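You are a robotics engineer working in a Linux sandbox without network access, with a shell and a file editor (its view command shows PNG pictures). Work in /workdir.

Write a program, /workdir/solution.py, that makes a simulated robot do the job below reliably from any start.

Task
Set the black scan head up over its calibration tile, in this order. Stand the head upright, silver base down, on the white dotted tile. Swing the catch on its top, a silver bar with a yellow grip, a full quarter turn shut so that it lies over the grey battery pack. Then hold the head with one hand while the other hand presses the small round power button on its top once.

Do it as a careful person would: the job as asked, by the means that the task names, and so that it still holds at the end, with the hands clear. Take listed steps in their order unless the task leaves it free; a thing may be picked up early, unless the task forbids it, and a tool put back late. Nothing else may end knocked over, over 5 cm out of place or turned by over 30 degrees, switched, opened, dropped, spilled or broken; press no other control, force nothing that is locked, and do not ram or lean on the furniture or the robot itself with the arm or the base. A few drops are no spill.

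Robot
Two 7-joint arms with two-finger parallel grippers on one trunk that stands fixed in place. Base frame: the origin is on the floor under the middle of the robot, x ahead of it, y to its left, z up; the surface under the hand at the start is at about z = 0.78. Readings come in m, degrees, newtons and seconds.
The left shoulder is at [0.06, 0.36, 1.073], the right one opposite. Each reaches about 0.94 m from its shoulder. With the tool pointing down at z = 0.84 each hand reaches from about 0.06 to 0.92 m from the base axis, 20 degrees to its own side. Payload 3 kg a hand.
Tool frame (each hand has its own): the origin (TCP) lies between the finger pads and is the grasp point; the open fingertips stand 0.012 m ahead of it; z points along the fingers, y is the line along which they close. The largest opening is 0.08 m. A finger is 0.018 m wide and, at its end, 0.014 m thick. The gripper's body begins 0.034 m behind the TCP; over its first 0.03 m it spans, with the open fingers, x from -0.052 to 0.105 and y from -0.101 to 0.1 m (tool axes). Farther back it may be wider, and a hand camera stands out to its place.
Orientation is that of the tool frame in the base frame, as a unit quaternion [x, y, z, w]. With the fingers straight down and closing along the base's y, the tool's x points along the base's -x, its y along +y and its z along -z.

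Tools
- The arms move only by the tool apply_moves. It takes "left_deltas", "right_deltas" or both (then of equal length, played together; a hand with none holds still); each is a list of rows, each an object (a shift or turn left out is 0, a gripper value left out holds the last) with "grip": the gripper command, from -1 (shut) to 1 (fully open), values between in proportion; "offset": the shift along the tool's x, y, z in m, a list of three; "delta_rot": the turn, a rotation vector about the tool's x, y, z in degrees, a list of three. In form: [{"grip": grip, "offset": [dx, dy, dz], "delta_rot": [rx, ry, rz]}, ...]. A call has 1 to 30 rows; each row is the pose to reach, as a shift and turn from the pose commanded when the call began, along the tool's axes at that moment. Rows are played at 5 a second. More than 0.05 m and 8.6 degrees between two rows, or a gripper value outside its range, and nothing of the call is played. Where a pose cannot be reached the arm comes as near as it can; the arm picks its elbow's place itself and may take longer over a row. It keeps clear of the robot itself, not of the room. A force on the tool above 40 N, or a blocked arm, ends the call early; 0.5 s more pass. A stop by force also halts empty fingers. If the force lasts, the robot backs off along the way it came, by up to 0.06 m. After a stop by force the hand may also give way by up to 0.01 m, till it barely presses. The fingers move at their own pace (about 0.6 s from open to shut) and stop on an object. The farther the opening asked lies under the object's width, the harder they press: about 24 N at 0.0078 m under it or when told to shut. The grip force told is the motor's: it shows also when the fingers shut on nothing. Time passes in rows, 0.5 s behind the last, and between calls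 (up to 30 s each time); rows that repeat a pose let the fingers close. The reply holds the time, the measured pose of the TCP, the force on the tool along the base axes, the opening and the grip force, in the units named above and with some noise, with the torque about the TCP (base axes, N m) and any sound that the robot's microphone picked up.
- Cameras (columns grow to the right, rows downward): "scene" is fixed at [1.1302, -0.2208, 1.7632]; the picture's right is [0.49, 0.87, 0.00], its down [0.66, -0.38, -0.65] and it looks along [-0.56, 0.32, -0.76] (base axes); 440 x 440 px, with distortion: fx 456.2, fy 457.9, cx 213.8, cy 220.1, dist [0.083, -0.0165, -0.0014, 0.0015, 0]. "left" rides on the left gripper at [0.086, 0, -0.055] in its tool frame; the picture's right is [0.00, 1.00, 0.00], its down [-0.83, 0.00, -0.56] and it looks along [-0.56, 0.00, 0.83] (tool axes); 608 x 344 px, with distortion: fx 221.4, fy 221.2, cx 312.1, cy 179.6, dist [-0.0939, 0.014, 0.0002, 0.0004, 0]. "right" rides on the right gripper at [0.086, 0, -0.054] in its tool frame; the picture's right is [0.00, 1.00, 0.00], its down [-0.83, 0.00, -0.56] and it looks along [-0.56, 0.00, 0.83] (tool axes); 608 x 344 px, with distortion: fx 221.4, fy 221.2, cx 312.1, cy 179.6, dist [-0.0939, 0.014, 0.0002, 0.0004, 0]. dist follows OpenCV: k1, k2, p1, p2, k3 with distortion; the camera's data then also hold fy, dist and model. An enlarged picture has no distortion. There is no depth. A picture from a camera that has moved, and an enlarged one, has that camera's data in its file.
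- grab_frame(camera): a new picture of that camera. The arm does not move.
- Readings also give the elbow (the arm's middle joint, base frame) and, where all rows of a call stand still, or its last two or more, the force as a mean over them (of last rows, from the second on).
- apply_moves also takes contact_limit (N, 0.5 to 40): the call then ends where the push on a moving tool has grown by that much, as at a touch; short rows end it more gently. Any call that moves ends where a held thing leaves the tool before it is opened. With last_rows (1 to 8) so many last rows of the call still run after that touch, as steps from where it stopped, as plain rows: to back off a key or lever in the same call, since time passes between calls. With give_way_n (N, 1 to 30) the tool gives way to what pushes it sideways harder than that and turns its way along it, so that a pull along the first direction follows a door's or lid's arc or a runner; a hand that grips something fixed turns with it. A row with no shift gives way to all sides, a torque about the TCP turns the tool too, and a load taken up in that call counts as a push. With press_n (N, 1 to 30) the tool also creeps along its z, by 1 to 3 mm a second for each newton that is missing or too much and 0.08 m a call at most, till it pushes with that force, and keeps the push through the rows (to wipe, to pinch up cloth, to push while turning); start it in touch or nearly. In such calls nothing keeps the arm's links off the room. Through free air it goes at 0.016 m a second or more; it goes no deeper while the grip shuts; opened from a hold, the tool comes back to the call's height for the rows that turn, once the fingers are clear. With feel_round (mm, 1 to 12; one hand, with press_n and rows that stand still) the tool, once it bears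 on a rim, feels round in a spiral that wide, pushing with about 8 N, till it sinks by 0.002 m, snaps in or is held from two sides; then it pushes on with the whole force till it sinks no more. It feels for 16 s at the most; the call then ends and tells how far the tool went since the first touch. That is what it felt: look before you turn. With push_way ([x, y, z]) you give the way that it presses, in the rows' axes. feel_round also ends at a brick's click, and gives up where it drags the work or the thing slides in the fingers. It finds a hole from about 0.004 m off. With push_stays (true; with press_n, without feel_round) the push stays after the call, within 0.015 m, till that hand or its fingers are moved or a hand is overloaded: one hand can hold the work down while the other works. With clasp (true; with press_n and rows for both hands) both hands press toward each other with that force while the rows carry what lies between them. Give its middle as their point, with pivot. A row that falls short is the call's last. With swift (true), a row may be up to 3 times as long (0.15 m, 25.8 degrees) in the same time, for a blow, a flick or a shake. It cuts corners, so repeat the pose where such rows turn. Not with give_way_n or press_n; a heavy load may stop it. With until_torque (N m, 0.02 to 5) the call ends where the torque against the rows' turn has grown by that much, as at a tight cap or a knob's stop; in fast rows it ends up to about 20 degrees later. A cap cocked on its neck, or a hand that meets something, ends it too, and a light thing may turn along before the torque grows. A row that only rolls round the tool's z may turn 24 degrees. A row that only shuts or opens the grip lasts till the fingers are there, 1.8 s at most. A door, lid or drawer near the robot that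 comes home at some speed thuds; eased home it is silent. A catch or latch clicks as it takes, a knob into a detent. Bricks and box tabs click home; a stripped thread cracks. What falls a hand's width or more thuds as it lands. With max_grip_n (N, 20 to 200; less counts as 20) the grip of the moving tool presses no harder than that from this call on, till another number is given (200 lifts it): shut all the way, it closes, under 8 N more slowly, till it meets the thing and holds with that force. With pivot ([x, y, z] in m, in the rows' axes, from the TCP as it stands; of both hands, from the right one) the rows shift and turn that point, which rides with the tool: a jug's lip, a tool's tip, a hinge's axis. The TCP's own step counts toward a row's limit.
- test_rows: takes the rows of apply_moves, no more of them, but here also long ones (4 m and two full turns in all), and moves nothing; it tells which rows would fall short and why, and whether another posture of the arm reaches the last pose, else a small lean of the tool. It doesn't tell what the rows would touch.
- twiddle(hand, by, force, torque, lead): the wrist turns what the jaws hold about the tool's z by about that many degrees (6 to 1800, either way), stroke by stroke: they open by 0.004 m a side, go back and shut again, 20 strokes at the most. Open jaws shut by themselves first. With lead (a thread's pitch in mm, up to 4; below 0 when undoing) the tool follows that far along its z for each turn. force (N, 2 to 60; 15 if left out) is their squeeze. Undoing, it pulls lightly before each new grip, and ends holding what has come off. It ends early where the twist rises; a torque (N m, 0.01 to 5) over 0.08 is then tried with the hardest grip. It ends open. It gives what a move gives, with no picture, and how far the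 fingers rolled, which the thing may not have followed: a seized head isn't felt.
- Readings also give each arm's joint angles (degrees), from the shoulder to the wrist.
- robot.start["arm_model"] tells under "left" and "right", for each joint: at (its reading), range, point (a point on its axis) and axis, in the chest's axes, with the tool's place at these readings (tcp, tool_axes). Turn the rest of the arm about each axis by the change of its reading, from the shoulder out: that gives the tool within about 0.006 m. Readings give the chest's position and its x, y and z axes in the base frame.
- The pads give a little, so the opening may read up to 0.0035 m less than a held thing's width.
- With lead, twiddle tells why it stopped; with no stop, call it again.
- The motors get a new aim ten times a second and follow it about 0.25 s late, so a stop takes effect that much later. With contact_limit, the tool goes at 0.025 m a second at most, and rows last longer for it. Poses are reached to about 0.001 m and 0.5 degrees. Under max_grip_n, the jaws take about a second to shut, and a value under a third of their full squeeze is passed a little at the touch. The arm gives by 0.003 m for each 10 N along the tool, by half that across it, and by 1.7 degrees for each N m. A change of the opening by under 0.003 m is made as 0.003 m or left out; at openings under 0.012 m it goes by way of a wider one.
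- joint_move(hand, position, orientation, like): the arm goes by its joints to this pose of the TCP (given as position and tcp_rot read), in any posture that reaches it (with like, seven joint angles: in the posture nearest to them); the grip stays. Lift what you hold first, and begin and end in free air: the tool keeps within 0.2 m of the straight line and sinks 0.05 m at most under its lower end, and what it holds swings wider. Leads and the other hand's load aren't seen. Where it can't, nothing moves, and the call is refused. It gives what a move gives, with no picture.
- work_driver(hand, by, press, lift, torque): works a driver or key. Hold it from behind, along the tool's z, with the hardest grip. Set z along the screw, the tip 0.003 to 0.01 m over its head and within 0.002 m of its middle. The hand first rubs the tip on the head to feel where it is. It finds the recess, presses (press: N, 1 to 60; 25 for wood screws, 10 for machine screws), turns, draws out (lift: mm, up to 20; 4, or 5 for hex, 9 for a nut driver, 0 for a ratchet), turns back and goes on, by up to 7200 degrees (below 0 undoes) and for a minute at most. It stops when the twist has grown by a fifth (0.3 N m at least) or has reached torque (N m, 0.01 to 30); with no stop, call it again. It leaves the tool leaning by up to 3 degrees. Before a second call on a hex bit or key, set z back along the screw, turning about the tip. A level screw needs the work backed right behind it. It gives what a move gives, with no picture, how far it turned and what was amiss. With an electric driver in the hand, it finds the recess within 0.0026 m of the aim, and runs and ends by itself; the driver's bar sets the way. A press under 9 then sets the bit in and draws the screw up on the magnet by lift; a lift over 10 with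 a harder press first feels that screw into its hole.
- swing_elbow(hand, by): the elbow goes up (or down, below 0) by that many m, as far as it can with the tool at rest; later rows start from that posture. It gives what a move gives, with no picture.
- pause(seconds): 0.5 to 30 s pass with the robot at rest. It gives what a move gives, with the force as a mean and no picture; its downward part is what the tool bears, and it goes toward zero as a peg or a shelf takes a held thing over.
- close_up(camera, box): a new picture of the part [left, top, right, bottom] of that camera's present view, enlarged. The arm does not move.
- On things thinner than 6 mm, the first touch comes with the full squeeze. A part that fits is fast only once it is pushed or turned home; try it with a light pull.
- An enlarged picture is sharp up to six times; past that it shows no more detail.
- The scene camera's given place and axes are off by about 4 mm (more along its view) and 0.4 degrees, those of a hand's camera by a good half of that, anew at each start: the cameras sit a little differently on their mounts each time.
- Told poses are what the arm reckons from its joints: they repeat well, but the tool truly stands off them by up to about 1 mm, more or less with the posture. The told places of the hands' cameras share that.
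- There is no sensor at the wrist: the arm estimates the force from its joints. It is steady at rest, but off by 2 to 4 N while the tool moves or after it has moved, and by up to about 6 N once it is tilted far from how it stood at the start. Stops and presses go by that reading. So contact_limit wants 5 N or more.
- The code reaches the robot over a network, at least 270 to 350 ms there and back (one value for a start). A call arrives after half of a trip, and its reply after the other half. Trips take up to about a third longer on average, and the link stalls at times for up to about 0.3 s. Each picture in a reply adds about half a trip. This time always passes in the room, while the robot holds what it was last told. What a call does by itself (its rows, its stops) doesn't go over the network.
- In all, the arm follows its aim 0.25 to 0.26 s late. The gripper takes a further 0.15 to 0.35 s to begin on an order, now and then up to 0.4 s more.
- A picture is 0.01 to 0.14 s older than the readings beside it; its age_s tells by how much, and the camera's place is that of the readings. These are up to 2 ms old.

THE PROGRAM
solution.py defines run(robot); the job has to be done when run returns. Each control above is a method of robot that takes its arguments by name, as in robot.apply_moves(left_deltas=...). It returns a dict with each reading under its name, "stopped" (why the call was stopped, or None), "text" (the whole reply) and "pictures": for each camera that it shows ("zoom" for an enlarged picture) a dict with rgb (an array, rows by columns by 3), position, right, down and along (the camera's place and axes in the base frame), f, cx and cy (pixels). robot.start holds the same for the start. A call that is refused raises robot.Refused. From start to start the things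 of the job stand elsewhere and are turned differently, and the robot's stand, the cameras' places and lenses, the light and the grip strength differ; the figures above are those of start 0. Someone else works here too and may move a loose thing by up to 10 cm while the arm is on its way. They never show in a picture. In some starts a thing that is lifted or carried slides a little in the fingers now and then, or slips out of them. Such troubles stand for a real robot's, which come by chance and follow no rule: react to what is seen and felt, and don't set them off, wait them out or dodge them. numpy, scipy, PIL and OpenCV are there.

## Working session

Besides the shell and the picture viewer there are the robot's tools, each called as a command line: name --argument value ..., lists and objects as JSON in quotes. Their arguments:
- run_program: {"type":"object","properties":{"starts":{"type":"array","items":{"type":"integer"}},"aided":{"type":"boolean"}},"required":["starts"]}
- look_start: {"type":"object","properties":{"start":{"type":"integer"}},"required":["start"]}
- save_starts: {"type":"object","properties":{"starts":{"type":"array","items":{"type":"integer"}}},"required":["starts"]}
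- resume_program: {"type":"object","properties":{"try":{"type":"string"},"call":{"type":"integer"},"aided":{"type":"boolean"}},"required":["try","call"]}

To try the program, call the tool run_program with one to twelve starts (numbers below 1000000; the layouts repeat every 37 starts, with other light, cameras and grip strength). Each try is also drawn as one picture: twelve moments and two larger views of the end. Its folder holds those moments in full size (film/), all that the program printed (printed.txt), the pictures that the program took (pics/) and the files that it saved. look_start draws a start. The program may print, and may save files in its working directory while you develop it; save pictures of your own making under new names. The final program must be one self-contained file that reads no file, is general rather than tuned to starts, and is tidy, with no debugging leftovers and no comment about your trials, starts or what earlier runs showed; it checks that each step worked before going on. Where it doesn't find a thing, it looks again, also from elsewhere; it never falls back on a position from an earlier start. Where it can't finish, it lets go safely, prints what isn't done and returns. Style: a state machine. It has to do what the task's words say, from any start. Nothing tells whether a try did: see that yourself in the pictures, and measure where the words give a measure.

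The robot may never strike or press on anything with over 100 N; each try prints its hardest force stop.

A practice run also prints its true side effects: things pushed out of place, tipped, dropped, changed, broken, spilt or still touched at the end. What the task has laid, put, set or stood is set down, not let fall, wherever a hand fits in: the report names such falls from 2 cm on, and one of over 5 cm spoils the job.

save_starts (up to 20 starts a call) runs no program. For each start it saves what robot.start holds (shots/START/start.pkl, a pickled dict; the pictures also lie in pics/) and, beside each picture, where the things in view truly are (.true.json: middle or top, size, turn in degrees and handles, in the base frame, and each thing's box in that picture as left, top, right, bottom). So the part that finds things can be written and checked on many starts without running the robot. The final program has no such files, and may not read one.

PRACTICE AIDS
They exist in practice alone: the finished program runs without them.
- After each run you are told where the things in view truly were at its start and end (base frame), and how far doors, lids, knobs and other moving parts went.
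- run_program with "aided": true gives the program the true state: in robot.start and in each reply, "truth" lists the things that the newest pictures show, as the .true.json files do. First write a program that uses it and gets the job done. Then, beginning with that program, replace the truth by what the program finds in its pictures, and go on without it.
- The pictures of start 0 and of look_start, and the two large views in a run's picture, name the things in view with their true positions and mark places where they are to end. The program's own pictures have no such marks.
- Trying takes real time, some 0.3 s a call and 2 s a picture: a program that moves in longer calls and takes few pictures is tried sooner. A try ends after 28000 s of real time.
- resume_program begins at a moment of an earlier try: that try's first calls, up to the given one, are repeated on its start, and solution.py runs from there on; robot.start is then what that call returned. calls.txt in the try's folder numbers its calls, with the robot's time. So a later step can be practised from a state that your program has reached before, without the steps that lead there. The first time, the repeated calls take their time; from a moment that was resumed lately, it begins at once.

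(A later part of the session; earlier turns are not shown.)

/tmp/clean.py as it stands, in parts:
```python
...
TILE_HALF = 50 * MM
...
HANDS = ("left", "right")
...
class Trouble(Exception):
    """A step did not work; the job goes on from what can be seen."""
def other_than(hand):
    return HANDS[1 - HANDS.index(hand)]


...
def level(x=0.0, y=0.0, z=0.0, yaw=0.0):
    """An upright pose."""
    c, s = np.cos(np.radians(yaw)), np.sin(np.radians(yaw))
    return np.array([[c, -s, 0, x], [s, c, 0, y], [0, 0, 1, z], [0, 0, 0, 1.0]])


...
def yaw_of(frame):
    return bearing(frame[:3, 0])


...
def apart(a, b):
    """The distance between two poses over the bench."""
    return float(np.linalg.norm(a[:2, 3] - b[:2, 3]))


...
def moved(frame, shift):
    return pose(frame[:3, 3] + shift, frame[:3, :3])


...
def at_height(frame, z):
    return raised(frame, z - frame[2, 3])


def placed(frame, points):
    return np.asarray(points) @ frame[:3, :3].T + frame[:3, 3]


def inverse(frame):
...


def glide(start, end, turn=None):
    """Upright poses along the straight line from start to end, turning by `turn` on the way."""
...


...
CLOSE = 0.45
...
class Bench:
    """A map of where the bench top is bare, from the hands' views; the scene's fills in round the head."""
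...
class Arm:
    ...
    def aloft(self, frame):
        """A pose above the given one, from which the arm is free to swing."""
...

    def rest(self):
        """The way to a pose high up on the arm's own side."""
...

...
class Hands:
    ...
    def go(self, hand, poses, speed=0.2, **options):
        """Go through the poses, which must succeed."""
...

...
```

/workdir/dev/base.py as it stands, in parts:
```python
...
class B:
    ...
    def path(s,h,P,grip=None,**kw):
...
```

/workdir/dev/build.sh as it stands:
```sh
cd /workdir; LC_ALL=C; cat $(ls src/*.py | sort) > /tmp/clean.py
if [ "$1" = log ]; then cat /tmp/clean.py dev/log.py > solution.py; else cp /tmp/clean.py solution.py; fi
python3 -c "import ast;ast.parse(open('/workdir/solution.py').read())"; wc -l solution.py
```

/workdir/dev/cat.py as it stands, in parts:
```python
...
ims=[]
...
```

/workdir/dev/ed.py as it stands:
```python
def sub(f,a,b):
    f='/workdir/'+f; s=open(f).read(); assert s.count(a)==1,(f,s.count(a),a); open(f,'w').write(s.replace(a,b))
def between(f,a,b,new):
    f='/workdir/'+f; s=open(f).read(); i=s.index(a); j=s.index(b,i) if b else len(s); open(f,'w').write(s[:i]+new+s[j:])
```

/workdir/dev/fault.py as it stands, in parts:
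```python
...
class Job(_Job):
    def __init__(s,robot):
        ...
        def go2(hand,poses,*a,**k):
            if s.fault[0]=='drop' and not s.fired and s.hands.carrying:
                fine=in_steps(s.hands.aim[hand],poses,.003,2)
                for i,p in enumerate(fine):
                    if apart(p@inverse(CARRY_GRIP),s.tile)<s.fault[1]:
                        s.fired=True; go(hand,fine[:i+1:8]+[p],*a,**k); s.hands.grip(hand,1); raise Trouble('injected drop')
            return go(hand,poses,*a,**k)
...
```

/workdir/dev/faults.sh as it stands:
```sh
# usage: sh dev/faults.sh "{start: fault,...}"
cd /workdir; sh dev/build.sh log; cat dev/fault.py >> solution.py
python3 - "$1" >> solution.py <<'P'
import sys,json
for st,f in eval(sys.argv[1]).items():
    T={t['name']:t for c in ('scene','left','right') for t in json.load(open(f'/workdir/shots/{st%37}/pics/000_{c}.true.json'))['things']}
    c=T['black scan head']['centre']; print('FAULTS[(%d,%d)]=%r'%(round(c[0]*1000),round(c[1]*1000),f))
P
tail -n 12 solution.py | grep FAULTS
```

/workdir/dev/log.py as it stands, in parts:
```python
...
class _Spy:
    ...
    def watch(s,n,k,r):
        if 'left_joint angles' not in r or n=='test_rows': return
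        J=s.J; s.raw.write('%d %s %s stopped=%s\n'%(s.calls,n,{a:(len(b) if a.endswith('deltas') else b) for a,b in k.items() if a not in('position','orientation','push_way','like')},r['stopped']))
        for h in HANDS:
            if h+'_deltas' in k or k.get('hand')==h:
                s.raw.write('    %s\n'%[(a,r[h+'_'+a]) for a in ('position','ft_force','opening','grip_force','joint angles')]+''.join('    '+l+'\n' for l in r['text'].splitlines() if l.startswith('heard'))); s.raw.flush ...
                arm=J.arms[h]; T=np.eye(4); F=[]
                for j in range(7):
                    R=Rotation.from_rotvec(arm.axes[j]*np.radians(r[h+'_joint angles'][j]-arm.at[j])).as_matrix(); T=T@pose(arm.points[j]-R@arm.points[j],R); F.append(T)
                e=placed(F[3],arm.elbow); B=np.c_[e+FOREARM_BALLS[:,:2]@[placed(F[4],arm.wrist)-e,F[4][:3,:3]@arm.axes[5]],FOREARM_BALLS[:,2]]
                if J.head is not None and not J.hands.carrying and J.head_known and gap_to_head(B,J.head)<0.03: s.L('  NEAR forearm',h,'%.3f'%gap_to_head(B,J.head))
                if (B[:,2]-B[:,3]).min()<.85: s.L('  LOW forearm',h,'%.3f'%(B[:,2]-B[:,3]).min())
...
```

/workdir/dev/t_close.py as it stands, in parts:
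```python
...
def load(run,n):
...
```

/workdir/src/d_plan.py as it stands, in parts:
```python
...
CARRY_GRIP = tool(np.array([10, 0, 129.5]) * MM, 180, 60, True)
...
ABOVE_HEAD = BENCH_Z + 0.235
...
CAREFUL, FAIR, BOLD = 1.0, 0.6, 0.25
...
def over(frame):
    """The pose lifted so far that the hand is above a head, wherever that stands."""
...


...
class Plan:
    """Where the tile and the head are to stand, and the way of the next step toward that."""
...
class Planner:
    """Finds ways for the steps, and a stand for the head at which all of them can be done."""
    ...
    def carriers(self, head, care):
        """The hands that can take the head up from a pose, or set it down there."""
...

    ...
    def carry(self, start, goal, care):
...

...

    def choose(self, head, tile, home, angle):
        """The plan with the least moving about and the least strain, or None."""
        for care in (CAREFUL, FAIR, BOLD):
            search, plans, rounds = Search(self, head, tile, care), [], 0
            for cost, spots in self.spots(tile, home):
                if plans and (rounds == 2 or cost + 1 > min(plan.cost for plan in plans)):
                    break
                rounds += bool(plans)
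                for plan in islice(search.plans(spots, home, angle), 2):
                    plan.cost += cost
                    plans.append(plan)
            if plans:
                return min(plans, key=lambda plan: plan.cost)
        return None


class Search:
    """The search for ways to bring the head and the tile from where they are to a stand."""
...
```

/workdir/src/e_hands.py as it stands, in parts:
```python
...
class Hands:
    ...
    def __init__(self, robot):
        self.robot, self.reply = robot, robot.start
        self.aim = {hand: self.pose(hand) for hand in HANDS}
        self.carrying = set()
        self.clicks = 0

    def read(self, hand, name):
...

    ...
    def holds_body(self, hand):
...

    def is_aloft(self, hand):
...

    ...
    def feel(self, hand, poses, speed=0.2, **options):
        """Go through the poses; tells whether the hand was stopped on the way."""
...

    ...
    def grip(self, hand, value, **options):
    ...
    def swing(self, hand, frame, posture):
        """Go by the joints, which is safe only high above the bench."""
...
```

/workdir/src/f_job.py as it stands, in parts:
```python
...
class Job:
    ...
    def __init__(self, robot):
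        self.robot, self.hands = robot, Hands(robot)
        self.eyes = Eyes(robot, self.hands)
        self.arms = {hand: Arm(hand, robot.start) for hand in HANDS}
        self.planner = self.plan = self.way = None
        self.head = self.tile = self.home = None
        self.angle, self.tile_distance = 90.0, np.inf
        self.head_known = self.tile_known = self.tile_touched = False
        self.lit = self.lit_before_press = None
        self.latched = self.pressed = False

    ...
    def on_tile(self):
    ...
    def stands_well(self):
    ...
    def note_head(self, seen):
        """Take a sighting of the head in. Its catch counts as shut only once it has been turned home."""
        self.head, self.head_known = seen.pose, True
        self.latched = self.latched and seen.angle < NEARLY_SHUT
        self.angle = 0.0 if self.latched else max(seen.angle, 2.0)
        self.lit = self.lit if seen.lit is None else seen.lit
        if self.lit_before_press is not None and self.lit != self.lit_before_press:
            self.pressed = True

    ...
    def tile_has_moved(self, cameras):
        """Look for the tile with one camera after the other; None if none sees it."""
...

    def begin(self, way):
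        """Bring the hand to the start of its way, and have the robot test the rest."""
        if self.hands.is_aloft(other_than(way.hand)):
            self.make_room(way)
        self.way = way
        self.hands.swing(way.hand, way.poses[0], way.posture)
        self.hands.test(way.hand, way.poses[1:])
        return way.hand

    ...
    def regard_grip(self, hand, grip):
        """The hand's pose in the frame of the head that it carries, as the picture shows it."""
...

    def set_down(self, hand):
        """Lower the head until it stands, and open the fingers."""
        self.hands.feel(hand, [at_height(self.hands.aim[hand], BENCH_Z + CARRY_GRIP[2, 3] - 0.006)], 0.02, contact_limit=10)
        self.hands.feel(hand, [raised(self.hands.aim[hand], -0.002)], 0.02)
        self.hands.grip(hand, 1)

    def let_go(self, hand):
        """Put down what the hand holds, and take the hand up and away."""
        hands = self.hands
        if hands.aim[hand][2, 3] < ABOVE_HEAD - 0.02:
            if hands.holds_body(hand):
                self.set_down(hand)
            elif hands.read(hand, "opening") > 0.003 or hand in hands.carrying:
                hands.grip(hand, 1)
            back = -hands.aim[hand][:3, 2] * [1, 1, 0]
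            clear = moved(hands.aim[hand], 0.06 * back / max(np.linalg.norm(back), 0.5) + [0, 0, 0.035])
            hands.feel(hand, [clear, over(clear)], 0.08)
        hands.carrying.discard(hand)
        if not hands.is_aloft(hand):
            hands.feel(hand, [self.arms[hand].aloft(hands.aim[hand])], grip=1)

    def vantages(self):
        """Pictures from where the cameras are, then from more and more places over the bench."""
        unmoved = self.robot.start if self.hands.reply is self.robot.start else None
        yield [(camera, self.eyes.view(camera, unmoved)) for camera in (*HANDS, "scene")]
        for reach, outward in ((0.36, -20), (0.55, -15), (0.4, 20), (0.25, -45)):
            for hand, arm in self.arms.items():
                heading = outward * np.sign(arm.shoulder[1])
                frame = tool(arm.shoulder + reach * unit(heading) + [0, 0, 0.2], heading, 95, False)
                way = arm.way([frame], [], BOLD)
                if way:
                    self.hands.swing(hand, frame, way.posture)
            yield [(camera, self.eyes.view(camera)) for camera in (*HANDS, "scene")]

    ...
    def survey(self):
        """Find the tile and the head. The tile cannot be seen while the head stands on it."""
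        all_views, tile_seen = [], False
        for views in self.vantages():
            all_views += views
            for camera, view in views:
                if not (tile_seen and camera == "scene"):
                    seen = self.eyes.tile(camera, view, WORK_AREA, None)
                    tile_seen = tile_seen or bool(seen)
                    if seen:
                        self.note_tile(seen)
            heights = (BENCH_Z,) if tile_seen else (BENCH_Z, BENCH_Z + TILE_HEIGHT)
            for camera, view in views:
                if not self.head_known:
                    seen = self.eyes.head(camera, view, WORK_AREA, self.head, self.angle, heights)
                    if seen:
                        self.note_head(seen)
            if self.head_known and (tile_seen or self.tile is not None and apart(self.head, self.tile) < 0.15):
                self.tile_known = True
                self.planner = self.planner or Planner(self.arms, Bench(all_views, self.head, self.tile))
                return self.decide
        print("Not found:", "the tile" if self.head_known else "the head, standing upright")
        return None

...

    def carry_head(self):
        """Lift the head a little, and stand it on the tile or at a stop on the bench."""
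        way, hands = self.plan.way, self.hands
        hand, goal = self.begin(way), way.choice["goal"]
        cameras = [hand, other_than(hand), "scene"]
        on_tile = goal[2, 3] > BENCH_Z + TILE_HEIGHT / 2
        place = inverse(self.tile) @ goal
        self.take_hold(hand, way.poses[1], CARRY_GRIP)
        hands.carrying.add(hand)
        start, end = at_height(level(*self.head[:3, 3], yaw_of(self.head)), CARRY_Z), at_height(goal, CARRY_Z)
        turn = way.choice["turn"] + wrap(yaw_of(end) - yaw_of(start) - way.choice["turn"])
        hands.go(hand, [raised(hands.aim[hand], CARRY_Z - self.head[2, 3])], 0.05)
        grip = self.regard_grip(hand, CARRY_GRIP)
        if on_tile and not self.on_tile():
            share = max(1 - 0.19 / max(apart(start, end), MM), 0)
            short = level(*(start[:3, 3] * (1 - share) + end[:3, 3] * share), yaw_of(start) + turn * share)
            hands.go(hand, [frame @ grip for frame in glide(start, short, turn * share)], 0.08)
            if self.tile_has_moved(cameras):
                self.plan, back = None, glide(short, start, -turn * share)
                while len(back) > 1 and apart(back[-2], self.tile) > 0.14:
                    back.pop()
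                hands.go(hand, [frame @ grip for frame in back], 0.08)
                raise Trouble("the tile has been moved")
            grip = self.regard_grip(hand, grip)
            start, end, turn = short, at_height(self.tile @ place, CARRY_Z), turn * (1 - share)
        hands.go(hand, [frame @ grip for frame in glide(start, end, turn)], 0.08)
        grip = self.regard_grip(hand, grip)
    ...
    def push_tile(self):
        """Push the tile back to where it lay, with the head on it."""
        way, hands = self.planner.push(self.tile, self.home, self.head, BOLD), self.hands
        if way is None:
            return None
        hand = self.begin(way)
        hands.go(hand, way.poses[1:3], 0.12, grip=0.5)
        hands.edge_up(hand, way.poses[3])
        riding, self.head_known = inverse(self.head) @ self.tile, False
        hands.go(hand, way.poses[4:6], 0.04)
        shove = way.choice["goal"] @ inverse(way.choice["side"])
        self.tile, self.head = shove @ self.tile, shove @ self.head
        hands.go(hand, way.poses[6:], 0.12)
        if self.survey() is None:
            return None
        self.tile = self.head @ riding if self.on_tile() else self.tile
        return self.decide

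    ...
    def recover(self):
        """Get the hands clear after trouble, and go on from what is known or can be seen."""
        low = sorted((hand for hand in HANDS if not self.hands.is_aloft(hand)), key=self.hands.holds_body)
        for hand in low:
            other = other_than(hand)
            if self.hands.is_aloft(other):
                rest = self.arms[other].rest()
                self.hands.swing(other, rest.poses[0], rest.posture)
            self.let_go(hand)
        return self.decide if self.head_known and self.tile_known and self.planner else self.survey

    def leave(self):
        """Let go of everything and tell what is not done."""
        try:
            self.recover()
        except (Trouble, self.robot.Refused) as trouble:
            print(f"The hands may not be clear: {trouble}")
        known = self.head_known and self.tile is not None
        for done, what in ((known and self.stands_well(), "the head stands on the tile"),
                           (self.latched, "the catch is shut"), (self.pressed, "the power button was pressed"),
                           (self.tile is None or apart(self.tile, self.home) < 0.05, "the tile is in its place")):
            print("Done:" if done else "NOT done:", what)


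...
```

View /workdir/dev/v.png

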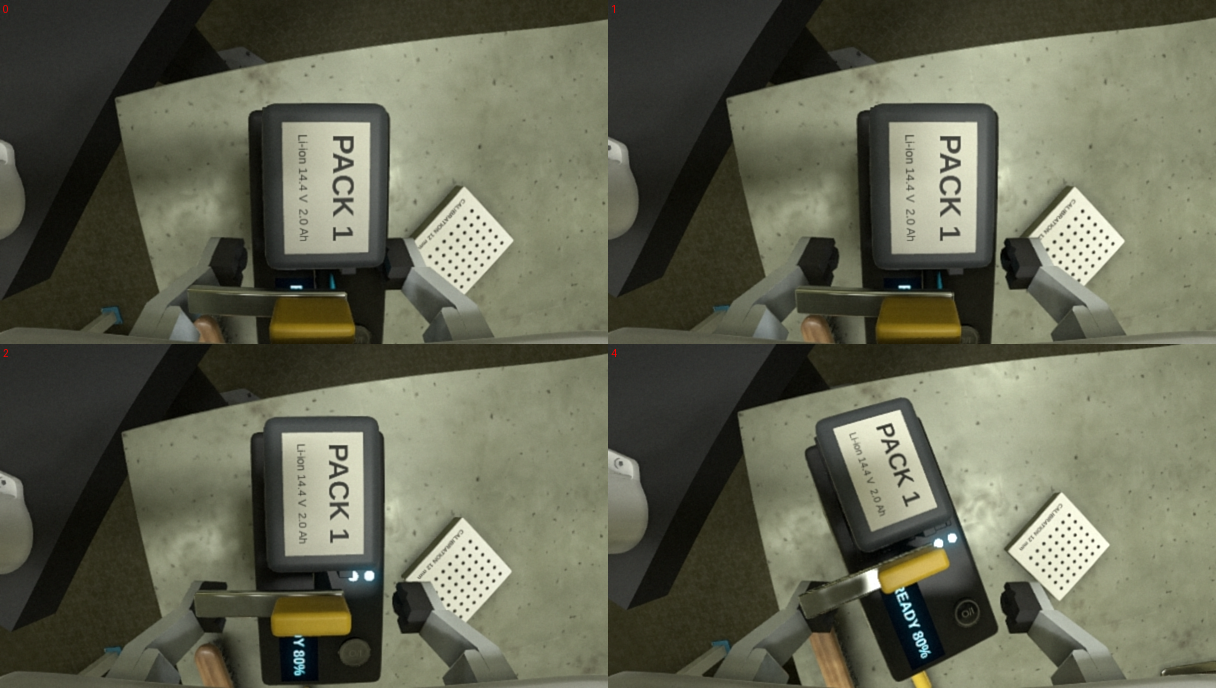

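```bash
cd /workdir; cat > dev/moves.py <<'E'
import pickle,glob,sys,os,numpy as np
for d in sorted(glob.glob('/workdir/runs/0*_start*')):
    if len(sys.argv)>1 and not any(a in d for a in sys.argv[1:]): continue
    if not os.path.exists(d+'/log.txt'): continue
    last={}; out=[]
    for f in sorted(glob.glob(d+'/p*.pkl')):
        try: r=pickle.load(open(f,'rb'))
        except: continue
        for t in r.get('truth',[]):
            n=t['name']
            if n in('battery pack','pack catch lever','scan head power button') or 'centre' not in t: continue
            c=np.array(t['centre'])
            if n in last and np.linalg.norm(c-last[n][0])>.012 and (n!='black scan head' or (last[n][0][2]<.886 and c[2]<.886)): out.append('%s %s->%s %.0fmm'%(n[:11],last[n][1],f[-7:-4],1e3*np.linalg.norm(c-last[n][0])))
            last[n]=(c,f[-7:-4])
    st=[l.split()[0]+l.split()[1][:5] for l in open(d+'/log.txt') if len(l.split())>1 and l.split()[1] in('drag_tile','push_tile','slide_head','TROUBLE')]
    print(d[14:],st,out)
E
python3 dev/moves.py; grep -l "left the tool" runs/*/printed.txt
```

```text
015_start38 ['8TROUB', '19TROUB', '30TROUB', '41TROUB', '52TROUB', '63TROUB', '74TROUB', '85TROUB', '96TROUB', '107TROUB'] []
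015_start40 ['4drag_', '25TROUB', '36TROUB', '47TROUB', '58TROUB', '69TROUB', '80TROUB', '91TROUB', '102TROUB', '113TROUB', '124TROUB'] ['welded brac 009->009 382mm', 'red thread  009->009 378mm', 'red thread  009->010 378mm', 'welded brac 009->010 382mm', 'welded brac 010->010 382mm', 'red thread  010->010 378mm', 'black scan  010->018 75mm', 'calibration 010->018 518mm']
016_start38 [] []
016_start40 ['25drag_', '35TROUB', '43drag_', '62TROUB', '122TROUB', '136push_', '152drag_', '183TROUB', '217push_'] ['welded brac 029->029 382mm', 'red thread  029->029 378mm', 'red thread  029->030 378mm', 'welded brac 029->030 382mm', 'welded brac 030->030 382mm', 'red thread  030->030 378mm', 'black scan  030->039 24mm', 'calibration 030->039 457mm', 'calibration 049->056 29mm', 'black scan  136->146 227mm', 'calibration 128->146 490mm', 'red thread  090->157 378mm', 'welded brac 090->157 382mm', 'welded brac 157->157 382mm', 'red thread  157->157 378mm', 'red thread  157->158 378mm', 'welded brac 157->158 382mm', 'welded brac 158->158 382mm', 'red thread  158->158 378mm', 'calibration 158->166 489mm', 'black scan  216->226 500mm', 'calibration 216->226 489mm']
020_start40 ['25drag_', '100push_', '105TROUB', '109push_', '114TROUB', '118push_'] ['welded brac 029->029 382mm', 'red thread  029->029 378mm', 'red thread  029->030 378mm', 'welded brac 029->030 382mm', 'welded brac 030->030 382mm', 'red thread  030->030 378mm', 'calibration 030->038 491mm']
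020_start41 ['3slide', '18drag_', '91push_'] ['black scan  010->017 130mm', 'red thread  023->023 378mm', 'welded brac 023->023 383mm', 'welded brac 023->024 383mm', 'red thread  023->024 378mm', 'red thread  024->024 378mm', 'welded brac 024->024 383mm', 'calibration 024->031 170mm', 'red thread  024->032 378mm', 'welded brac 024->038 383mm', 'black scan  090->098 170mm', 'calibration 090->098 170mm']
020_start42 ['24drag_', '100push_'] ['red thread  028->028 378mm', 'welded brac 028->028 383mm', 'welded brac 028->029 383mm', 'red thread  028->029 378mm', 'red thread  029->029 378mm', 'welded brac 029->029 383mm', 'calibration 029->036 210mm', 'red thread  029->036 378mm', 'welded brac 029->043 383mm', 'red thread  057->059 378mm', 'red thread  059->059 378mm', 'welded brac 059->059 383mm', 'red thread  059->065 378mm', 'welded brac 065->065 383mm', 'red thread  065->065 378mm', 'black scan  099->109 211mm', 'calibration 099->109 211mm']
020_start45 ['8TROUB', '22TROUB', '36TROUB', '50TROUB', '59slide', '64TROUB', '73slide', '78TROUB', '92TROUB', '106TROUB', '115slide', '120TROUB', '129slide', '134TROUB'] []
021_start40 ['25drag_', '99push_'] ['red thread  024->029 378mm', 'welded brac 024->029 382mm', 'welded brac 029->029 382mm', 'red thread  029->029 378mm', 'red thread  029->030 378mm', 'welded brac 029->030 382mm', 'welded brac 030->030 382mm', 'red thread  030->030 378mm', 'calibration 030->039 548mm', 'black scan  098->109 552mm', 'calibration 098->109 550mm']
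021_start43 ['3drag_', '79push_'] ['calibration 009->016 89mm', 'red thread  009->031 379mm', 'red thread  037->039 379mm', 'welded brac 039->045 382mm', 'red thread  045->045 379mm', 'red thread  045->064 379mm', 'welded brac 045->064 382mm', 'black scan  078->086 89mm', 'calibration 078->086 90mm']
021_start44 ['69TROUB'] ['red thread  040->066 379mm', 'black scan  066->073 27mm', 'red thread  066->090 379mm', 'red thread  097->110 379mm']
021_start45 [] ['red thread  024->026 379mm', 'welded brac 010->026 382mm', 'red thread  050->050 379mm', 'welded brac 032->050 382mm', 'red thread  052->052 379mm', 'welded brac 052->052 382mm', 'red thread  066->066 379mm']
021_start50 [] []
021_start53 ['3drag_', '57TROUB', '81push_'] ['calibration 009->017 290mm', 'welded brac 009->064 382mm', 'black scan  080->090 289mm', 'calibration 080->090 289mm']
021_start57 ['3slide', '18drag_', '93push_'] ['black scan  010->017 215mm', 'calibration 024->031 182mm', 'red thread  032->038 378mm', 'red thread  040->040 378mm', 'red thread  045->045 378mm', 'red thread  045->047 378mm', 'red thread  047->047 378mm', 'red thread  047->048 378mm', 'red thread  048->048 378mm', 'red thread  048->049 378mm', 'red thread  049->049 378mm', 'red thread  049->050 378mm', 'red thread  050->050 378mm', 'red thread  050->052 378mm', 'black scan  092->100 182mm', 'calibration 092->100 182mm']
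021_start59 ['3slide'] ['red thread  010->010 378mm', 'black scan  010->017 304mm', 'red thread  010->032 378mm']
022_start39 ['24drag_', '95push_'] ['calibration 029->036 204mm', 'red thread  029->061 379mm', 'black scan  094->102 203mm', 'calibration 094->102 204mm']
022_start46 [] ['red thread  022->022 379mm', 'red thread  022->046 379mm']
022_start47 [] []
022_start48 [] ['red thread  020->022 379mm', 'red thread  022->022 379mm', 'welded brac 022->022 382mm', 'welded brac 022->028 382mm', 'red thread  028->028 379mm', 'welded brac 028->046 382mm']
022_start49 ['3drag_', '81push_'] ['red thread  008->008 378mm', 'welded brac 008->008 383mm', 'red thread  008->009 378mm', 'welded brac 008->009 383mm', 'red thread  009->009 378mm', 'welded brac 009->009 383mm', 'calibration 009->016 114mm', 'welded brac 009->016 383mm', 'red thread  041->041 378mm', 'red thread  041->047 378mm', 'red thread  047->066 378mm', 'welded brac 047->066 383mm', 'black scan  080->088 115mm', 'calibration 080->088 115mm']
022_start51 ['3drag_'] ['calibration 009->016 23mm', 'red thread  061->061 379mm', 'red thread  061->063 379mm', 'red thread  063->063 379mm', 'welded brac 063->063 382mm', 'red thread  063->077 379mm', 'welded brac 063->077 382mm', 'red thread  077->077 379mm']
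022_start52 ['16TROUB', '28drag_'] ['calibration 034->041 27mm']
022_start54 ['3drag_'] ['calibration 009->016 27mm', 'red thread  037->037 378mm', 'red thread  037->043 378mm', 'red thread  043->043 378mm', 'red thread  043->048 378mm']
022_start55 ['3drag_'] ['welded brac 008->008 382mm', 'red thread  008->008 378mm', 'red thread  008->009 378mm', 'welded brac 008->009 382mm', 'welded brac 009->009 382mm', 'red thread  009->009 378mm', 'calibration 009->016 25mm', 'red thread  009->016 378mm', 'welded brac 009->016 382mm', 'welded brac 016->016 382mm', 'red thread  016->016 378mm', 'red thread  016->017 378mm', 'welded brac 016->017 382mm', 'welded brac 017->017 382mm', 'red thread  017->017 378mm', 'welded brac 017->032 382mm', 'red thread  032->032 378mm', 'welded brac 032->032 382mm', 'red thread  032->033 378mm', 'welded brac 032->033 382mm', 'red thread  033->033 378mm', 'welded brac 033->033 382mm', 'red thread  033->034 378mm', 'welded brac 033->034 382mm', 'red thread  034->034 378mm', 'welded brac 034->034 382mm', 'red thread  034->035 378mm', 'welded brac 034->035 382mm', 'red thread  035->035 378mm', 'welded brac 035->035 382mm', 'welded brac 035->037 382mm', 'red thread  037->037 378mm', 'welded brac 037->037 382mm', 'welded brac 037->043 382mm', 'red thread  043->043 378mm', 'welded brac 043->043 382mm', 'welded brac 043->049 382mm', 'welded brac 049->049 382mm', 'red thread  049->049 378mm', 'red thread  049->056 378mm', 'welded brac 056->056 382mm', 'red thread  056->056 378mm', 'red thread  056->061 378mm', 'welded brac 056->061 382mm', 'welded brac 061->061 382mm', 'red thread  061->061 378mm', 'red thread  061->063 378mm', 'welded brac 061->063 382mm', 'welded brac 063->063 382mm', 'red thread  063->063 378mm', 'red thread  063->077 378mm', 'welded brac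 063->077 382mm', 'welded brac 077->077 382mm', 'red thread  077->077 378mm']
022_start56 [] []
022_start81 [] []
022_start90 ['3drag_', '81push_'] ['calibration 009->017 297mm', 'welded brac 009->064 382mm', 'black scan  080->090 298mm', 'calibration 080->090 298mm']
023_start38 ['8TROUB'] []
023_start45 ['25TROUB'] ['red thread  023->045 379mm', 'welded brac 010->045 382mm', 'red thread  060->078 379mm', 'welded brac 060->078 382mm', 'red thread  078->078 379mm', 'red thread  078->080 379mm', 'red thread  080->080 379mm', 'welded brac 080->080 382mm', 'red thread  080->094 379mm', 'welded brac 080->094 382mm', 'red thread  094->094 379mm']
023_start46 ['22TROUB'] ['red thread  051->051 379mm', 'red thread  051->075 379mm']
023_start47 ['24TROUB'] []
023_start48 ['22TROUB', '33slide'] ['black scan  040->047 62mm', 'red thread  067->069 379mm', 'welded brac 067->069 382mm', 'welded brac 069->069 382mm', 'red thread  069->069 379mm', 'red thread  069->075 379mm', 'welded brac 069->075 382mm', 'red thread  075->093 379mm', 'welded brac 075->093 382mm', 'red thread  093->093 379mm', 'red thread  093->095 379mm', 'red thread  095->095 379mm', 'red thread  095->109 379mm', 'red thread  109->109 379mm']
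023_start54 ['20TROUB', '34drag_'] ['calibration 040->047 26mm', 'red thread  068->068 378mm', 'red thread  068->074 378mm', 'red thread  074->074 378mm', 'red thread  074->079 378mm']
023_start56 ['20TROUB'] []
023_start71 ['3drag_', '22TROUB'] ['red thread  008->008 379mm', 'red thread  008->009 379mm', 'red thread  009->009 379mm', 'calibration 009->016 26mm', 'red thread  009->016 379mm', 'red thread  051->051 379mm', 'welded brac 051->051 382mm', 'red thread  057->075 379mm', 'welded brac 051->075 382mm', 'red thread  077->077 379mm', 'red thread  077->091 379mm']
023_start72 ['14TROUB'] ['black scan  067->068 586mm', 'black scan  068->069 118mm']
023_start81 ['58TROUB', '80TROUB', '122TROUB', '151TROUB', '180TROUB', '222TROUB', '251TROUB', '272TROUB', '302TROUB', '323TROUB'] []
runs/007_start34/printed.txt
runs/022_start52/printed.txt
runs/023_start72/printed.txt
```

```bash
cd /workdir; python3 dev/cat.py 023_start81 38 39 43 44; for d in runs/02[123]_start*; do echo -n "${d:5} "; awk '/held/{h++} /^[0-9]+ [a-z]/{h=0} h==1&&/ tile /{printf "%s:%s ",$3,($4=="None"?"-":"ok")}' $d/log.txt; echo; done
```

```text
021_start40 left:ok 
021_start43 left:- right:- scene:ok 
021_start44 right:ok 
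021_start45 left:- right:- scene:ok 
021_start50 left:ok 
021_start53 right:- left:ok 
021_start57 left:- right:ok 
021_start59 right:- left:ok 
022_start39 left:ok 
022_start46 left:- right:ok 
022_start47 left:- right:- scene:ok 
022_start48 right:- left:ok 
022_start49 left:- right:- scene:ok 
022_start51 right:- left:ok 
022_start52 left:- right:- scene:ok 
022_start54 left:- right:ok 
022_start55 right:- left:ok 
022_start56 left:- right:ok 
022_start81 left:- right:- scene:- 
022_start90 right:- left:ok 
023_start38 left:ok 
023_start45 left:- right:- scene:ok 
023_start46 left:- right:ok 
023_start47 left:- right:- scene:ok 
023_start48 right:- left:ok left:- right:- scene:ok 
023_start54 left:- right:ok the:ok left:- right:ok 
023_start56 left:- right:ok the:ok left:- right:ok 
023_start71 left:- right:ok 
023_start72 
023_start81 left:- right:- scene:- left:- right:- scene:- left:- right:- scene:- left:- right:- scene:- left:- right:- scene:- 
```

View /workdir/dev/v.png

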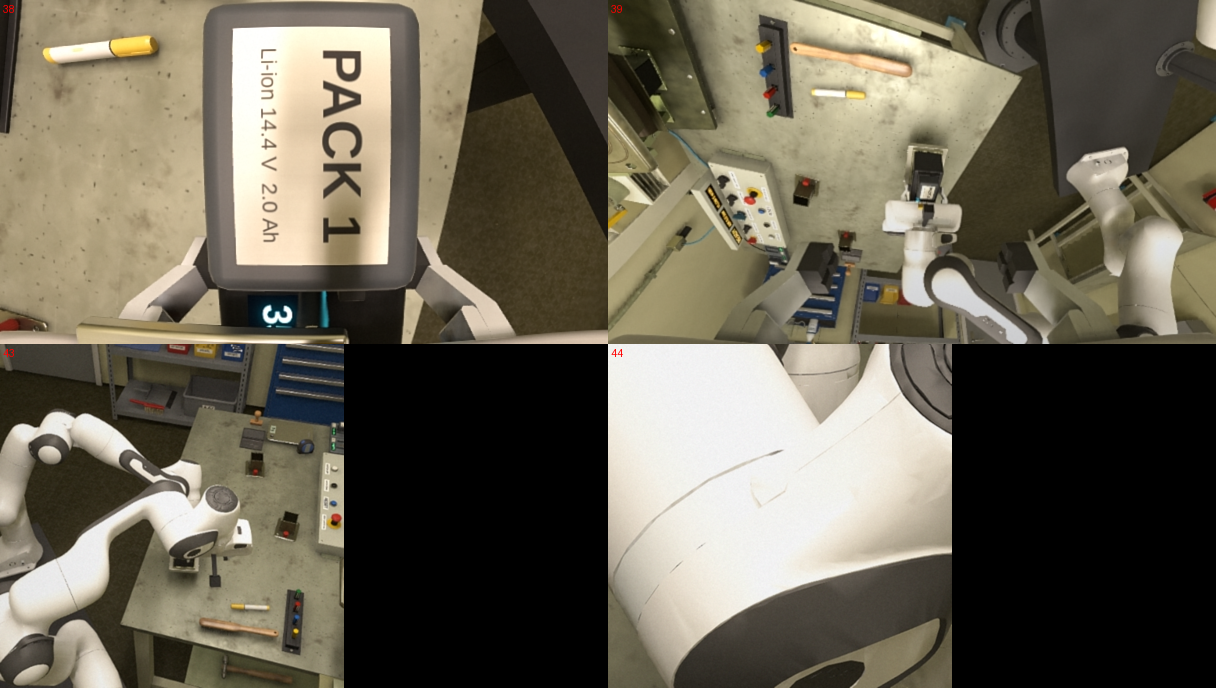

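```bash
cd /workdir; cat > /tmp/e.py <<'E'
exec(open('/workdir/dev/ed.py').read())
sub('src/e_hands.py','''        self.carrying = set()
''','')
sub('src/f_job.py','self.planner = self.plan = self.way = None','self.planner = self.plan = self.way = self.carrier = None')
sub('src/f_job.py','''        self.head, self.head_known = seen.pose, True
''','''        self.head, self.head_known = seen.pose, True
        if seen.distance < CLOSE and self.tile is not None and self.on_tile():
            self.tile_known = apart(self.head, self.tile) < TILE_HALF
''')
sub('src/f_job.py','''    def begin(self, way):''','''    def rest(self, hand):
        """Swing the hand high up to its own side, unless it is still at work."""
        if self.hands.is_aloft(hand):
            way = self.arms[hand].rest()
            self.hands.swing(hand, way.poses[0], way.posture)

    def begin(self, way):''')
between('src/f_job.py','    def let_go(self, hand):','    def vantages','''    def unhook(self, hand):
        """Draw the open fingers out from under the catch of a head that has slipped, and rise if nothing hangs on."""
        hands = self.hands
        axes = level(yaw=yaw_of(hands.aim[hand] @ inverse(CARRY_GRIP)))
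        for _ in range(3):
            hands.feel(hand, [moved(hands.aim[hand], placed(axes, [0.03, -0.008, 0]))], contact_limit=7)
            low = hands.aim[hand]
            if not hands.feel(hand, [moved(low, placed(axes, [0.03, 0, 0.06]))], contact_limit=7):
                return
            hands.feel(hand, [low], 0.05)
        raise Trouble(f"the {hand} hand is caught on the head")

    def let_go(self, hand):
        """Put down what the hand holds, and take the hand up and away."""
        hands = self.hands
        if hands.aim[hand][2, 3] < ABOVE_HEAD - 0.02:
            if hands.holds_body(hand):
                self.set_down(hand)
            elif hands.read(hand, "opening") > 0.003 or hand == self.carrier:
                hands.grip(hand, 1)
            if hand == self.carrier:
                self.unhook(hand)
            else:
                back = -hands.aim[hand][:3, 2] * [1, 1, 0]
                back *= 0.06 / max(np.linalg.norm(back), 0.5)
                hands.feel(hand, [moved(hands.aim[hand], back + [0, 0, 0.035])], 0.08)
            hands.feel(hand, [over(hands.aim[hand])], 0.08)
        self.carrier = None
        if not hands.is_aloft(hand):
            hands.feel(hand, [self.arms[hand].aloft(hands.aim[hand])], grip=1)

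''')
sub('src/f_job.py','''            if self.head_known and (tile_seen or self.tile is not None and apart(self.head, self.tile) < 0.15):
                self.tile_known = True
                self.planner = self.planner or Planner(self.arms, Bench(all_views, self.head, self.tile))
                return self.decide
''','''            if self.head_known and self.tile is not None and (tile_seen or apart(self.head, self.tile) < 0.15):
                self.planner = self.planner or Planner(self.arms, Bench(all_views, self.head, self.tile))
                return self.decide if self.tile_known else self.uncover_tile
''')
sub('src/f_job.py','''        planner = self.planner
        if self.stands_well():''','''        planner = self.planner
        if not (planner and self.head_known and self.tile_known):
            return self.survey
        if self.stands_well():''')
sub('src/f_job.py','''    def carry_head(self):''','''    def uncover_tile(self):
        """Take the head well away when the tile is hidden and its place is in doubt."""
        self.plan = self.planner.aside(self.head, self.tile)
        return self.plan and self.carry_head

    def carry_head(self):''')
sub('src/f_job.py','''        cameras = [hand, other_than(hand), "scene"]
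''','')
sub('src/f_job.py','        hands.carrying.add(hand)\n','        self.carrier = hand\n')
sub('src/f_job.py','''            if self.tile_has_moved(cameras):
''','''            shifted = self.tile_has_moved([hand, other_than(hand), "scene"])
            if shifted is None:
                self.rest(other_than(hand))
                shifted = self.tile_has_moved(["scene", other_than(hand)])
            if shifted:
''')
sub('src/f_job.py','''        hands.carrying.discard(hand)
        self.head = at_height(end, goal[2, 3])
''','''        self.carrier, self.head = None, at_height(end, goal[2, 3])
        self.tile_known &= not on_tile
''')
sub('src/f_job.py','''        self.tile = self.head @ riding if self.on_tile() else self.tile
''','''        if self.on_tile():
            self.tile, self.tile_known = self.head @ riding, True
''')
between('src/f_job.py','        low = sorted((hand','    def leave','''        for hand in sorted((hand for hand in HANDS if not self.hands.is_aloft(hand)), key=self.hands.holds_body):
            self.rest(other_than(hand))
            self.let_go(hand)
        return self.decide

''')
sub('src/d_plan.py','''    def choose(self''','''    def aside(self, head, tile):
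        """A plan that only carries the head well away from where it stands, or None."""
        for care in (CAREFUL, FAIR, BOLD):
            for effort, stop in Search(self, head, tile, care).stops if self.carriers(head, care) else []:
                way = apart(head, stop) > 0.22 and self.carriers(stop, care) and self.carry(head, stop, care)
                if way:
                    return Plan(tile, stop, care, effort, way)
        return None

    def choose(self''')
sub('dev/log.py','not J.hands.carrying','not J.carrier')
sub('dev/fault.py','s.hands.carrying','s.carrier')
E
python3 /tmp/e.py; grep -n "carrying" src/*; sed -n '/def carry_head/,/def slide_head/p' src/f_job.py
```

```text
    def carry_head(self):
        """Lift the head a little, and stand it on the tile or at a stop on the bench."""
        way, hands = self.plan.way, self.hands
        hand, goal = self.begin(way), way.choice["goal"]
        on_tile = goal[2, 3] > BENCH_Z + TILE_HEIGHT / 2
        place = inverse(self.tile) @ goal
        self.take_hold(hand, way.poses[1], CARRY_GRIP)
        self.carrier = hand
        start, end = at_height(level(*self.head[:3, 3], yaw_of(self.head)), CARRY_Z), at_height(goal, CARRY_Z)
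        turn = way.choice["turn"] + wrap(yaw_of(end) - yaw_of(start) - way.choice["turn"])
        hands.go(hand, [raised(hands.aim[hand], CARRY_Z - self.head[2, 3])], 0.05)
        grip = self.regard_grip(hand, CARRY_GRIP)
        if on_tile and not self.on_tile():
            share = max(1 - 0.19 / max(apart(start, end), MM), 0)
            short = level(*(start[:3, 3] * (1 - share) + end[:3, 3] * share), yaw_of(start) + turn * share)
            hands.go(hand, [frame @ grip for frame in glide(start, short, turn * share)], 0.08)
            shifted = self.tile_has_moved([hand, other_than(hand), "scene"])
            if shifted is None:
                self.rest(other_than(hand))
                shifted = self.tile_has_moved(["scene", other_than(hand)])
            if shifted:
                self.plan, back = None, glide(short, start, -turn * share)
                while len(back) > 1 and apart(back[-2], self.tile) > 0.14:
                    back.pop()
                hands.go(hand, [frame @ grip for frame in back], 0.08)
                raise Trouble("the tile has been moved")
            grip = self.regard_grip(hand, grip)
            start, end, turn = short, at_height(self.tile @ place, CARRY_Z), turn * (1 - share)
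        hands.go(hand, [frame @ grip for frame in glide(start, end, turn)], 0.08)
        grip = self.regard_grip(hand, grip)
        hands.go(hand, [end @ grip], 0.05)
        self.set_down(hand)
        self.carrier, self.head = None, at_height(end, goal[2, 3])
        self.tile_known &= not on_tile
        hands.go(hand, [moved(hands.aim[hand], placed(end, [0.06, 0, 0.035]) - end[:3, 3]),
                        backed(self.head @ CARRY_GRIP, 0.12)], 0.1)
        return self.review(way)

    def slide_head(self):
```

```bash
cd /workdir; cat > /tmp/e.py <<'E'
exec(open('/workdir/dev/ed.py').read())
sub('src/f_job.py','''        if not (planner and self.head_known and self.tile_known):
            return self.survey
''','''        if not (planner and self.head_known and self.tile_known):
            self.plan = self.plan if self.tile_known else None
            return self.survey
''')
between('src/f_job.py','''            hands.go(hand, [frame @ grip for frame in glide(start, short''','''            grip = self.regard_grip(hand, grip)
            start, end''','''            self.near_tile(hand, glide(start, short, turn * share), grip)
''')
sub('src/f_job.py','''    def set_down(self, hand):''','''    def near_tile(self, hand, heads, grip):
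        """Carry the head through the poses to short of the tile, and back out of its way if it has been moved."""
        self.hands.go(hand, [head @ grip for head in heads], 0.08)
        shifted = self.tile_has_moved([hand, other_than(hand), "scene"])
        if shifted is None:
            self.rest(other_than(hand))
            shifted = self.tile_has_moved(["scene", other_than(hand)])
        if shifted:
            self.plan, back = None, heads[::-1]
            while len(back) > 1 and apart(back[-2], self.tile) > 0.14:
                back.pop()
            self.hands.go(hand, [head @ grip for head in back], 0.08)
            raise Trouble("the tile has been moved")

    def set_down(self, hand):''')
E
python3 /tmp/e.py; sh dev/faults.sh "{72:('tile',-.07,-.07,20),81:('placed',0,-.07,10),46:('placed',.04,.04,0),47:('drop',.08),48:('shut',-.06,.03,0)}"
```

```text
1667 solution.py
FAULTS[(464,-69)]=('tile', -0.07, -0.07, 20)
FAULTS[(470,-96)]=('placed', 0, -0.07, 10)
FAULTS[(506,-21)]=('placed', 0.04, 0.04, 0)
FAULTS[(604,-8)]=('drop', 0.08)
FAULTS[(691,-137)]=('shut', -0.06, 0.03, 0)
```

run_program --starts '[72,81,46,47,48,52]' --aided true

```text
start 72: the program ran to its end; ended at 160 s after 132 calls; force stops 0; side effects: scan head is still touched; picture: runs/025_start72/film.png
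truly, at the start (base frame, m): black scan head middle [0.464, -0.069, 0.868], turned -55.0 degrees; calibration tile middle [0.646, -0.014, 0.788], turned -98.0 degrees; pack catch lever middle [0.455, -0.077, 0.964], turned to 90.0 degrees (shut 0.0, open 90.0); scan head power button middle [0.507, -0.097, 0.923], slid to -0.0 (shut 0.0, open 0.002); battery pack middle [0.442, -0.037, 0.939], turned -55.0 degrees
truly, at the end (base frame, m): black scan head middle [0.204, -0.228, 0.831], turned 3.0 degrees; calibration tile middle [0.646, -0.014, 0.788], turned -98.0 degrees; pack catch lever middle [0.173, -0.274, 0.91], turned to 89.8 degrees (shut 0.0, open 90.0); scan head power button middle [0.225, -0.227, 0.903], slid to -0.0 (shut 0.0, open 0.002); battery pack middle [0.143, -0.255, 0.877], turned 2.0 degrees
truly, parts that move: pack catch lever turns from 0 (shut) to 90 (open) degrees: 90 at the start, 87.3 to 90 on the way, 89.8 at the end; scan head power button slides from 0 (shut) to 2 (open) mm: -0 at the start, -0 to -0 on the way, -0 at the end
FAULT ('tile', -0.07, -0.07, 20)
carry_head: the tile has been moved
carry_head: the head is not to be seen where it should be
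Not found: the head, standing upright
NOT done: the head stands on the tile
NOT done: the catch is shut
NOT done: the power button was pressed
Done: the tile is in its place

start 81: the program ran to its end; ended at 264 s after 162 calls; force stops 0; side effects: none; picture: runs/025_start81/film.png
truly, at the start (base frame, m): black scan head middle [0.47, -0.096, 0.868], turned -75.0 degrees; calibration tile middle [0.666, 0.122, 0.788], turned -21.0 degrees; pack catch lever middle [0.458, -0.1, 0.964], turned to 90.0 degrees (shut 0.0, open 90.0); scan head power button middle [0.501, -0.137, 0.923], slid to -0.0 (shut 0.0, open 0.002); battery pack middle [0.46, -0.059, 0.939], turned -75.0 degrees; wire brush middle [0.576, -0.371, 0.8], turned 139.0 degrees
truly, at the end (base frame, m): black scan head middle [0.669, 0.127, 0.884], turned 68.0 degrees; calibration tile middle [0.666, 0.122, 0.788], turned -21.0 degrees; pack catch lever middle [0.665, 0.117, 0.98], turned to -0.0 degrees (shut 0.0, open 90.0); scan head power button middle [0.67, 0.179, 0.939], slid to -0.0 (shut 0.0, open 0.002); battery pack middle [0.655, 0.091, 0.955], turned 68.0 degrees
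truly, parts that move: pack catch lever turns from 0 (shut) to 90 (open) degrees: 90 at the start, -0 to 90 on the way, -0 at the end; scan head power button slides from 0 (shut) to 2 (open) mm: -0 at the start, -0 to 1.4 on the way, -0 at the end
FAULT ('placed', 0, -0.07, 10)
shut_catch: the head stands elsewhere than it was thought to
Done: the head stands on the tile
Done: the catch is shut
Done: the power button was pressed
Done: the tile is in its place

start 46: the program ran to its end; ended at 207 s after 129 calls; force stops 0; side effects: none; picture: runs/025_start46/film.png
truly, at the start (base frame, m): black scan head middle [0.506, -0.021, 0.868], turned 40.0 degrees; calibration tile middle [0.728, 0.129, 0.788], turned -101.0 degrees; pack catch lever middle [0.515, -0.03, 0.964], turned to 90.0 degrees (shut 0.0, open 90.0); scan head power button middle [0.531, 0.024, 0.923], slid to -0.0 (shut 0.0, open 0.002); battery pack middle [0.476, -0.046, 0.939], turned 40.0 degrees
truly, at the end (base frame, m): black scan head middle [0.727, 0.129, 0.884], turned 94.0 degrees; calibration tile middle [0.728, 0.129, 0.788], turned -101.0 degrees; pack catch lever middle [0.728, 0.118, 0.98], turned to -0.0 degrees (shut 0.0, open 90.0); scan head power button middle [0.704, 0.176, 0.939], slid to -0.0 (shut 0.0, open 0.002); battery pack middle [0.729, 0.091, 0.955], turned 94.0 degrees
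truly, parts that move: pack catch lever turns from 0 (shut) to 90 (open) degrees: 90 at the start, -0 to 90 on the way, -0 at the end; scan head power button slides from 0 (shut) to 2 (open) mm: -0 at the start, -0 to 1.3 on the way, -0 at the end
FAULT ('placed', 0.04, 0.04, 0)
shut_catch: the head stands elsewhere than it was thought to
Done: the head stands on the tile
Done: the catch is shut
Done: the power button was pressed
Done: the tile is in its place

start 47: the program ran to its end; ended at 111 s after 106 calls; force stops 0; side effects: scan head tipped; picture: runs/025_start47/film.png
truly, at the start (base frame, m): black scan head middle [0.604, -0.008, 0.868], turned 62.0 degrees; calibration tile middle [0.682, 0.199, 0.788], turned -56.0 degrees; pack catch lever middle [0.616, -0.013, 0.964], turned to 90.0 degrees (shut 0.0, open 90.0); scan head power button middle [0.61, 0.044, 0.923], slid to -0.0 (shut 0.0, open 0.002); battery pack middle [0.586, -0.042, 0.939], turned 62.0 degrees
truly, at the end (base frame, m): black scan head middle [0.595, -0.018, 0.859], turned -114.0 degrees; calibration tile middle [0.682, 0.199, 0.788], turned -56.0 degrees; pack catch lever middle [0.568, -0.111, 0.855], turned to 89.4 degrees (shut 0.0, open 90.0)
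truly, parts that move: pack catch lever turns from 0 (shut) to 90 (open) degrees: 90 at the start, 89.4 to 90 on the way, 89.4 at the end; scan head power button slides from 0 (shut) to 2 (open) mm: -0 at the start, -0 to -0 on the way, -0 at the end
FAULT ('drop', 0.08)
carry_head: injected drop
Not found: the head, standing upright
NOT done: the head stands on the tile
NOT done: the catch is shut
NOT done: the power button was pressed
Done: the tile is in its place

start 48: the program ran to its end; ended at 220 s after 131 calls; force stops 0; side effects: none; picture: runs/025_start48/film.png
truly, at the start (base frame, m): black scan head middle [0.691, -0.137, 0.868], turned -111.0 degrees; calibration tile middle [0.739, 0.141, 0.788], turned -18.0 degrees; pack catch lever middle [0.679, -0.134, 0.964], turned to 90.0 degrees (shut 0.0, open 90.0); scan head power button middle [0.692, -0.189, 0.923], slid to -0.0 (shut 0.0, open 0.002); battery pack middle [0.705, -0.101, 0.939], turned -111.0 degrees
truly, at the end (base frame, m): black scan head middle [0.736, 0.144, 0.884], turned -90.0 degrees; calibration tile middle [0.739, 0.141, 0.788], turned -18.0 degrees; pack catch lever middle [0.736, 0.155, 0.98], turned to 0.0 degrees (shut 0.0, open 90.0); scan head power button middle [0.755, 0.095, 0.939], slid to -0.0 (shut 0.0, open 0.002); battery pack middle [0.737, 0.182, 0.955], turned -90.0 degrees
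truly, parts that move: pack catch lever turns from 0 (shut) to 90 (open) degrees: 90 at the start, -0 to 90 on the way, 0 at the end; scan head power button slides from 0 (shut) to 2 (open) mm: -0 at the start, -0 to 1.5 on the way, -0 at the end; emergency stop button slides from 0 (shut) to 8 (open) mm: 0 at the start, 0 to 0 on the way, 0 at the end
FAULT ('shut', -0.06, 0.03, 0)
press_button: the head stands elsewhere than it was thought to
Done: the head stands on the tile
Done: the catch is shut
Done: the power button was pressed
Done: the tile is in its place

start 52: the program ran to its end; ended at 242 s after 138 calls; force stops 0; side effects: none; picture: runs/025_start52/film.png
truly, at the start (base frame, m): black scan head middle [0.737, -0.121, 0.868], turned 115.0 degrees; calibration tile middle [0.807, 0.059, 0.788], turned 82.0 degrees; pack catch lever middle [0.748, -0.114, 0.964], turned to 90.0 degrees (shut 0.0, open 90.0); scan head power button middle [0.699, -0.084, 0.923], slid to -0.0 (shut 0.0, open 0.002); battery pack middle [0.753, -0.155, 0.939], turned 115.0 degrees
truly, at the end (base frame, m): black scan head middle [0.878, -0.002, 0.884], turned 78.0 degrees; calibration tile middle [0.878, -0.004, 0.788], turned 78.0 degrees; pack catch lever middle [0.876, -0.012, 0.98], turned to 0.0 degrees (shut 0.0, open 90.0); scan head power button middle [0.87, 0.05, 0.939], slid to -0.0 (shut 0.0, open 0.002); battery pack middle [0.871, -0.039, 0.955], turned 78.0 degrees
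truly, parts that move: pack catch lever turns from 0 (shut) to 90 (open) degrees: 90 at the start, -0 to 90 on the way, 0 at the end; scan head power button slides from 0 (shut) to 2 (open) mm: -0 at the start, -0 to 1.5 on the way, -0 at the end; emergency stop button slides from 0 (shut) to 8 (open) mm: 0 at the start, 0 to 0 on the way, 0 at the end; reset button slides from 0 (shut) to 4 (open) mm: -0 at the start, -0 to -0 on the way, -0 at the end
FAULT ('none',)
drag_tile: the fingers did not meet the tile
Done: the head stands on the tile
Done: the catch is shut
Done: the power button was pressed
Done: the tile is in its place
```

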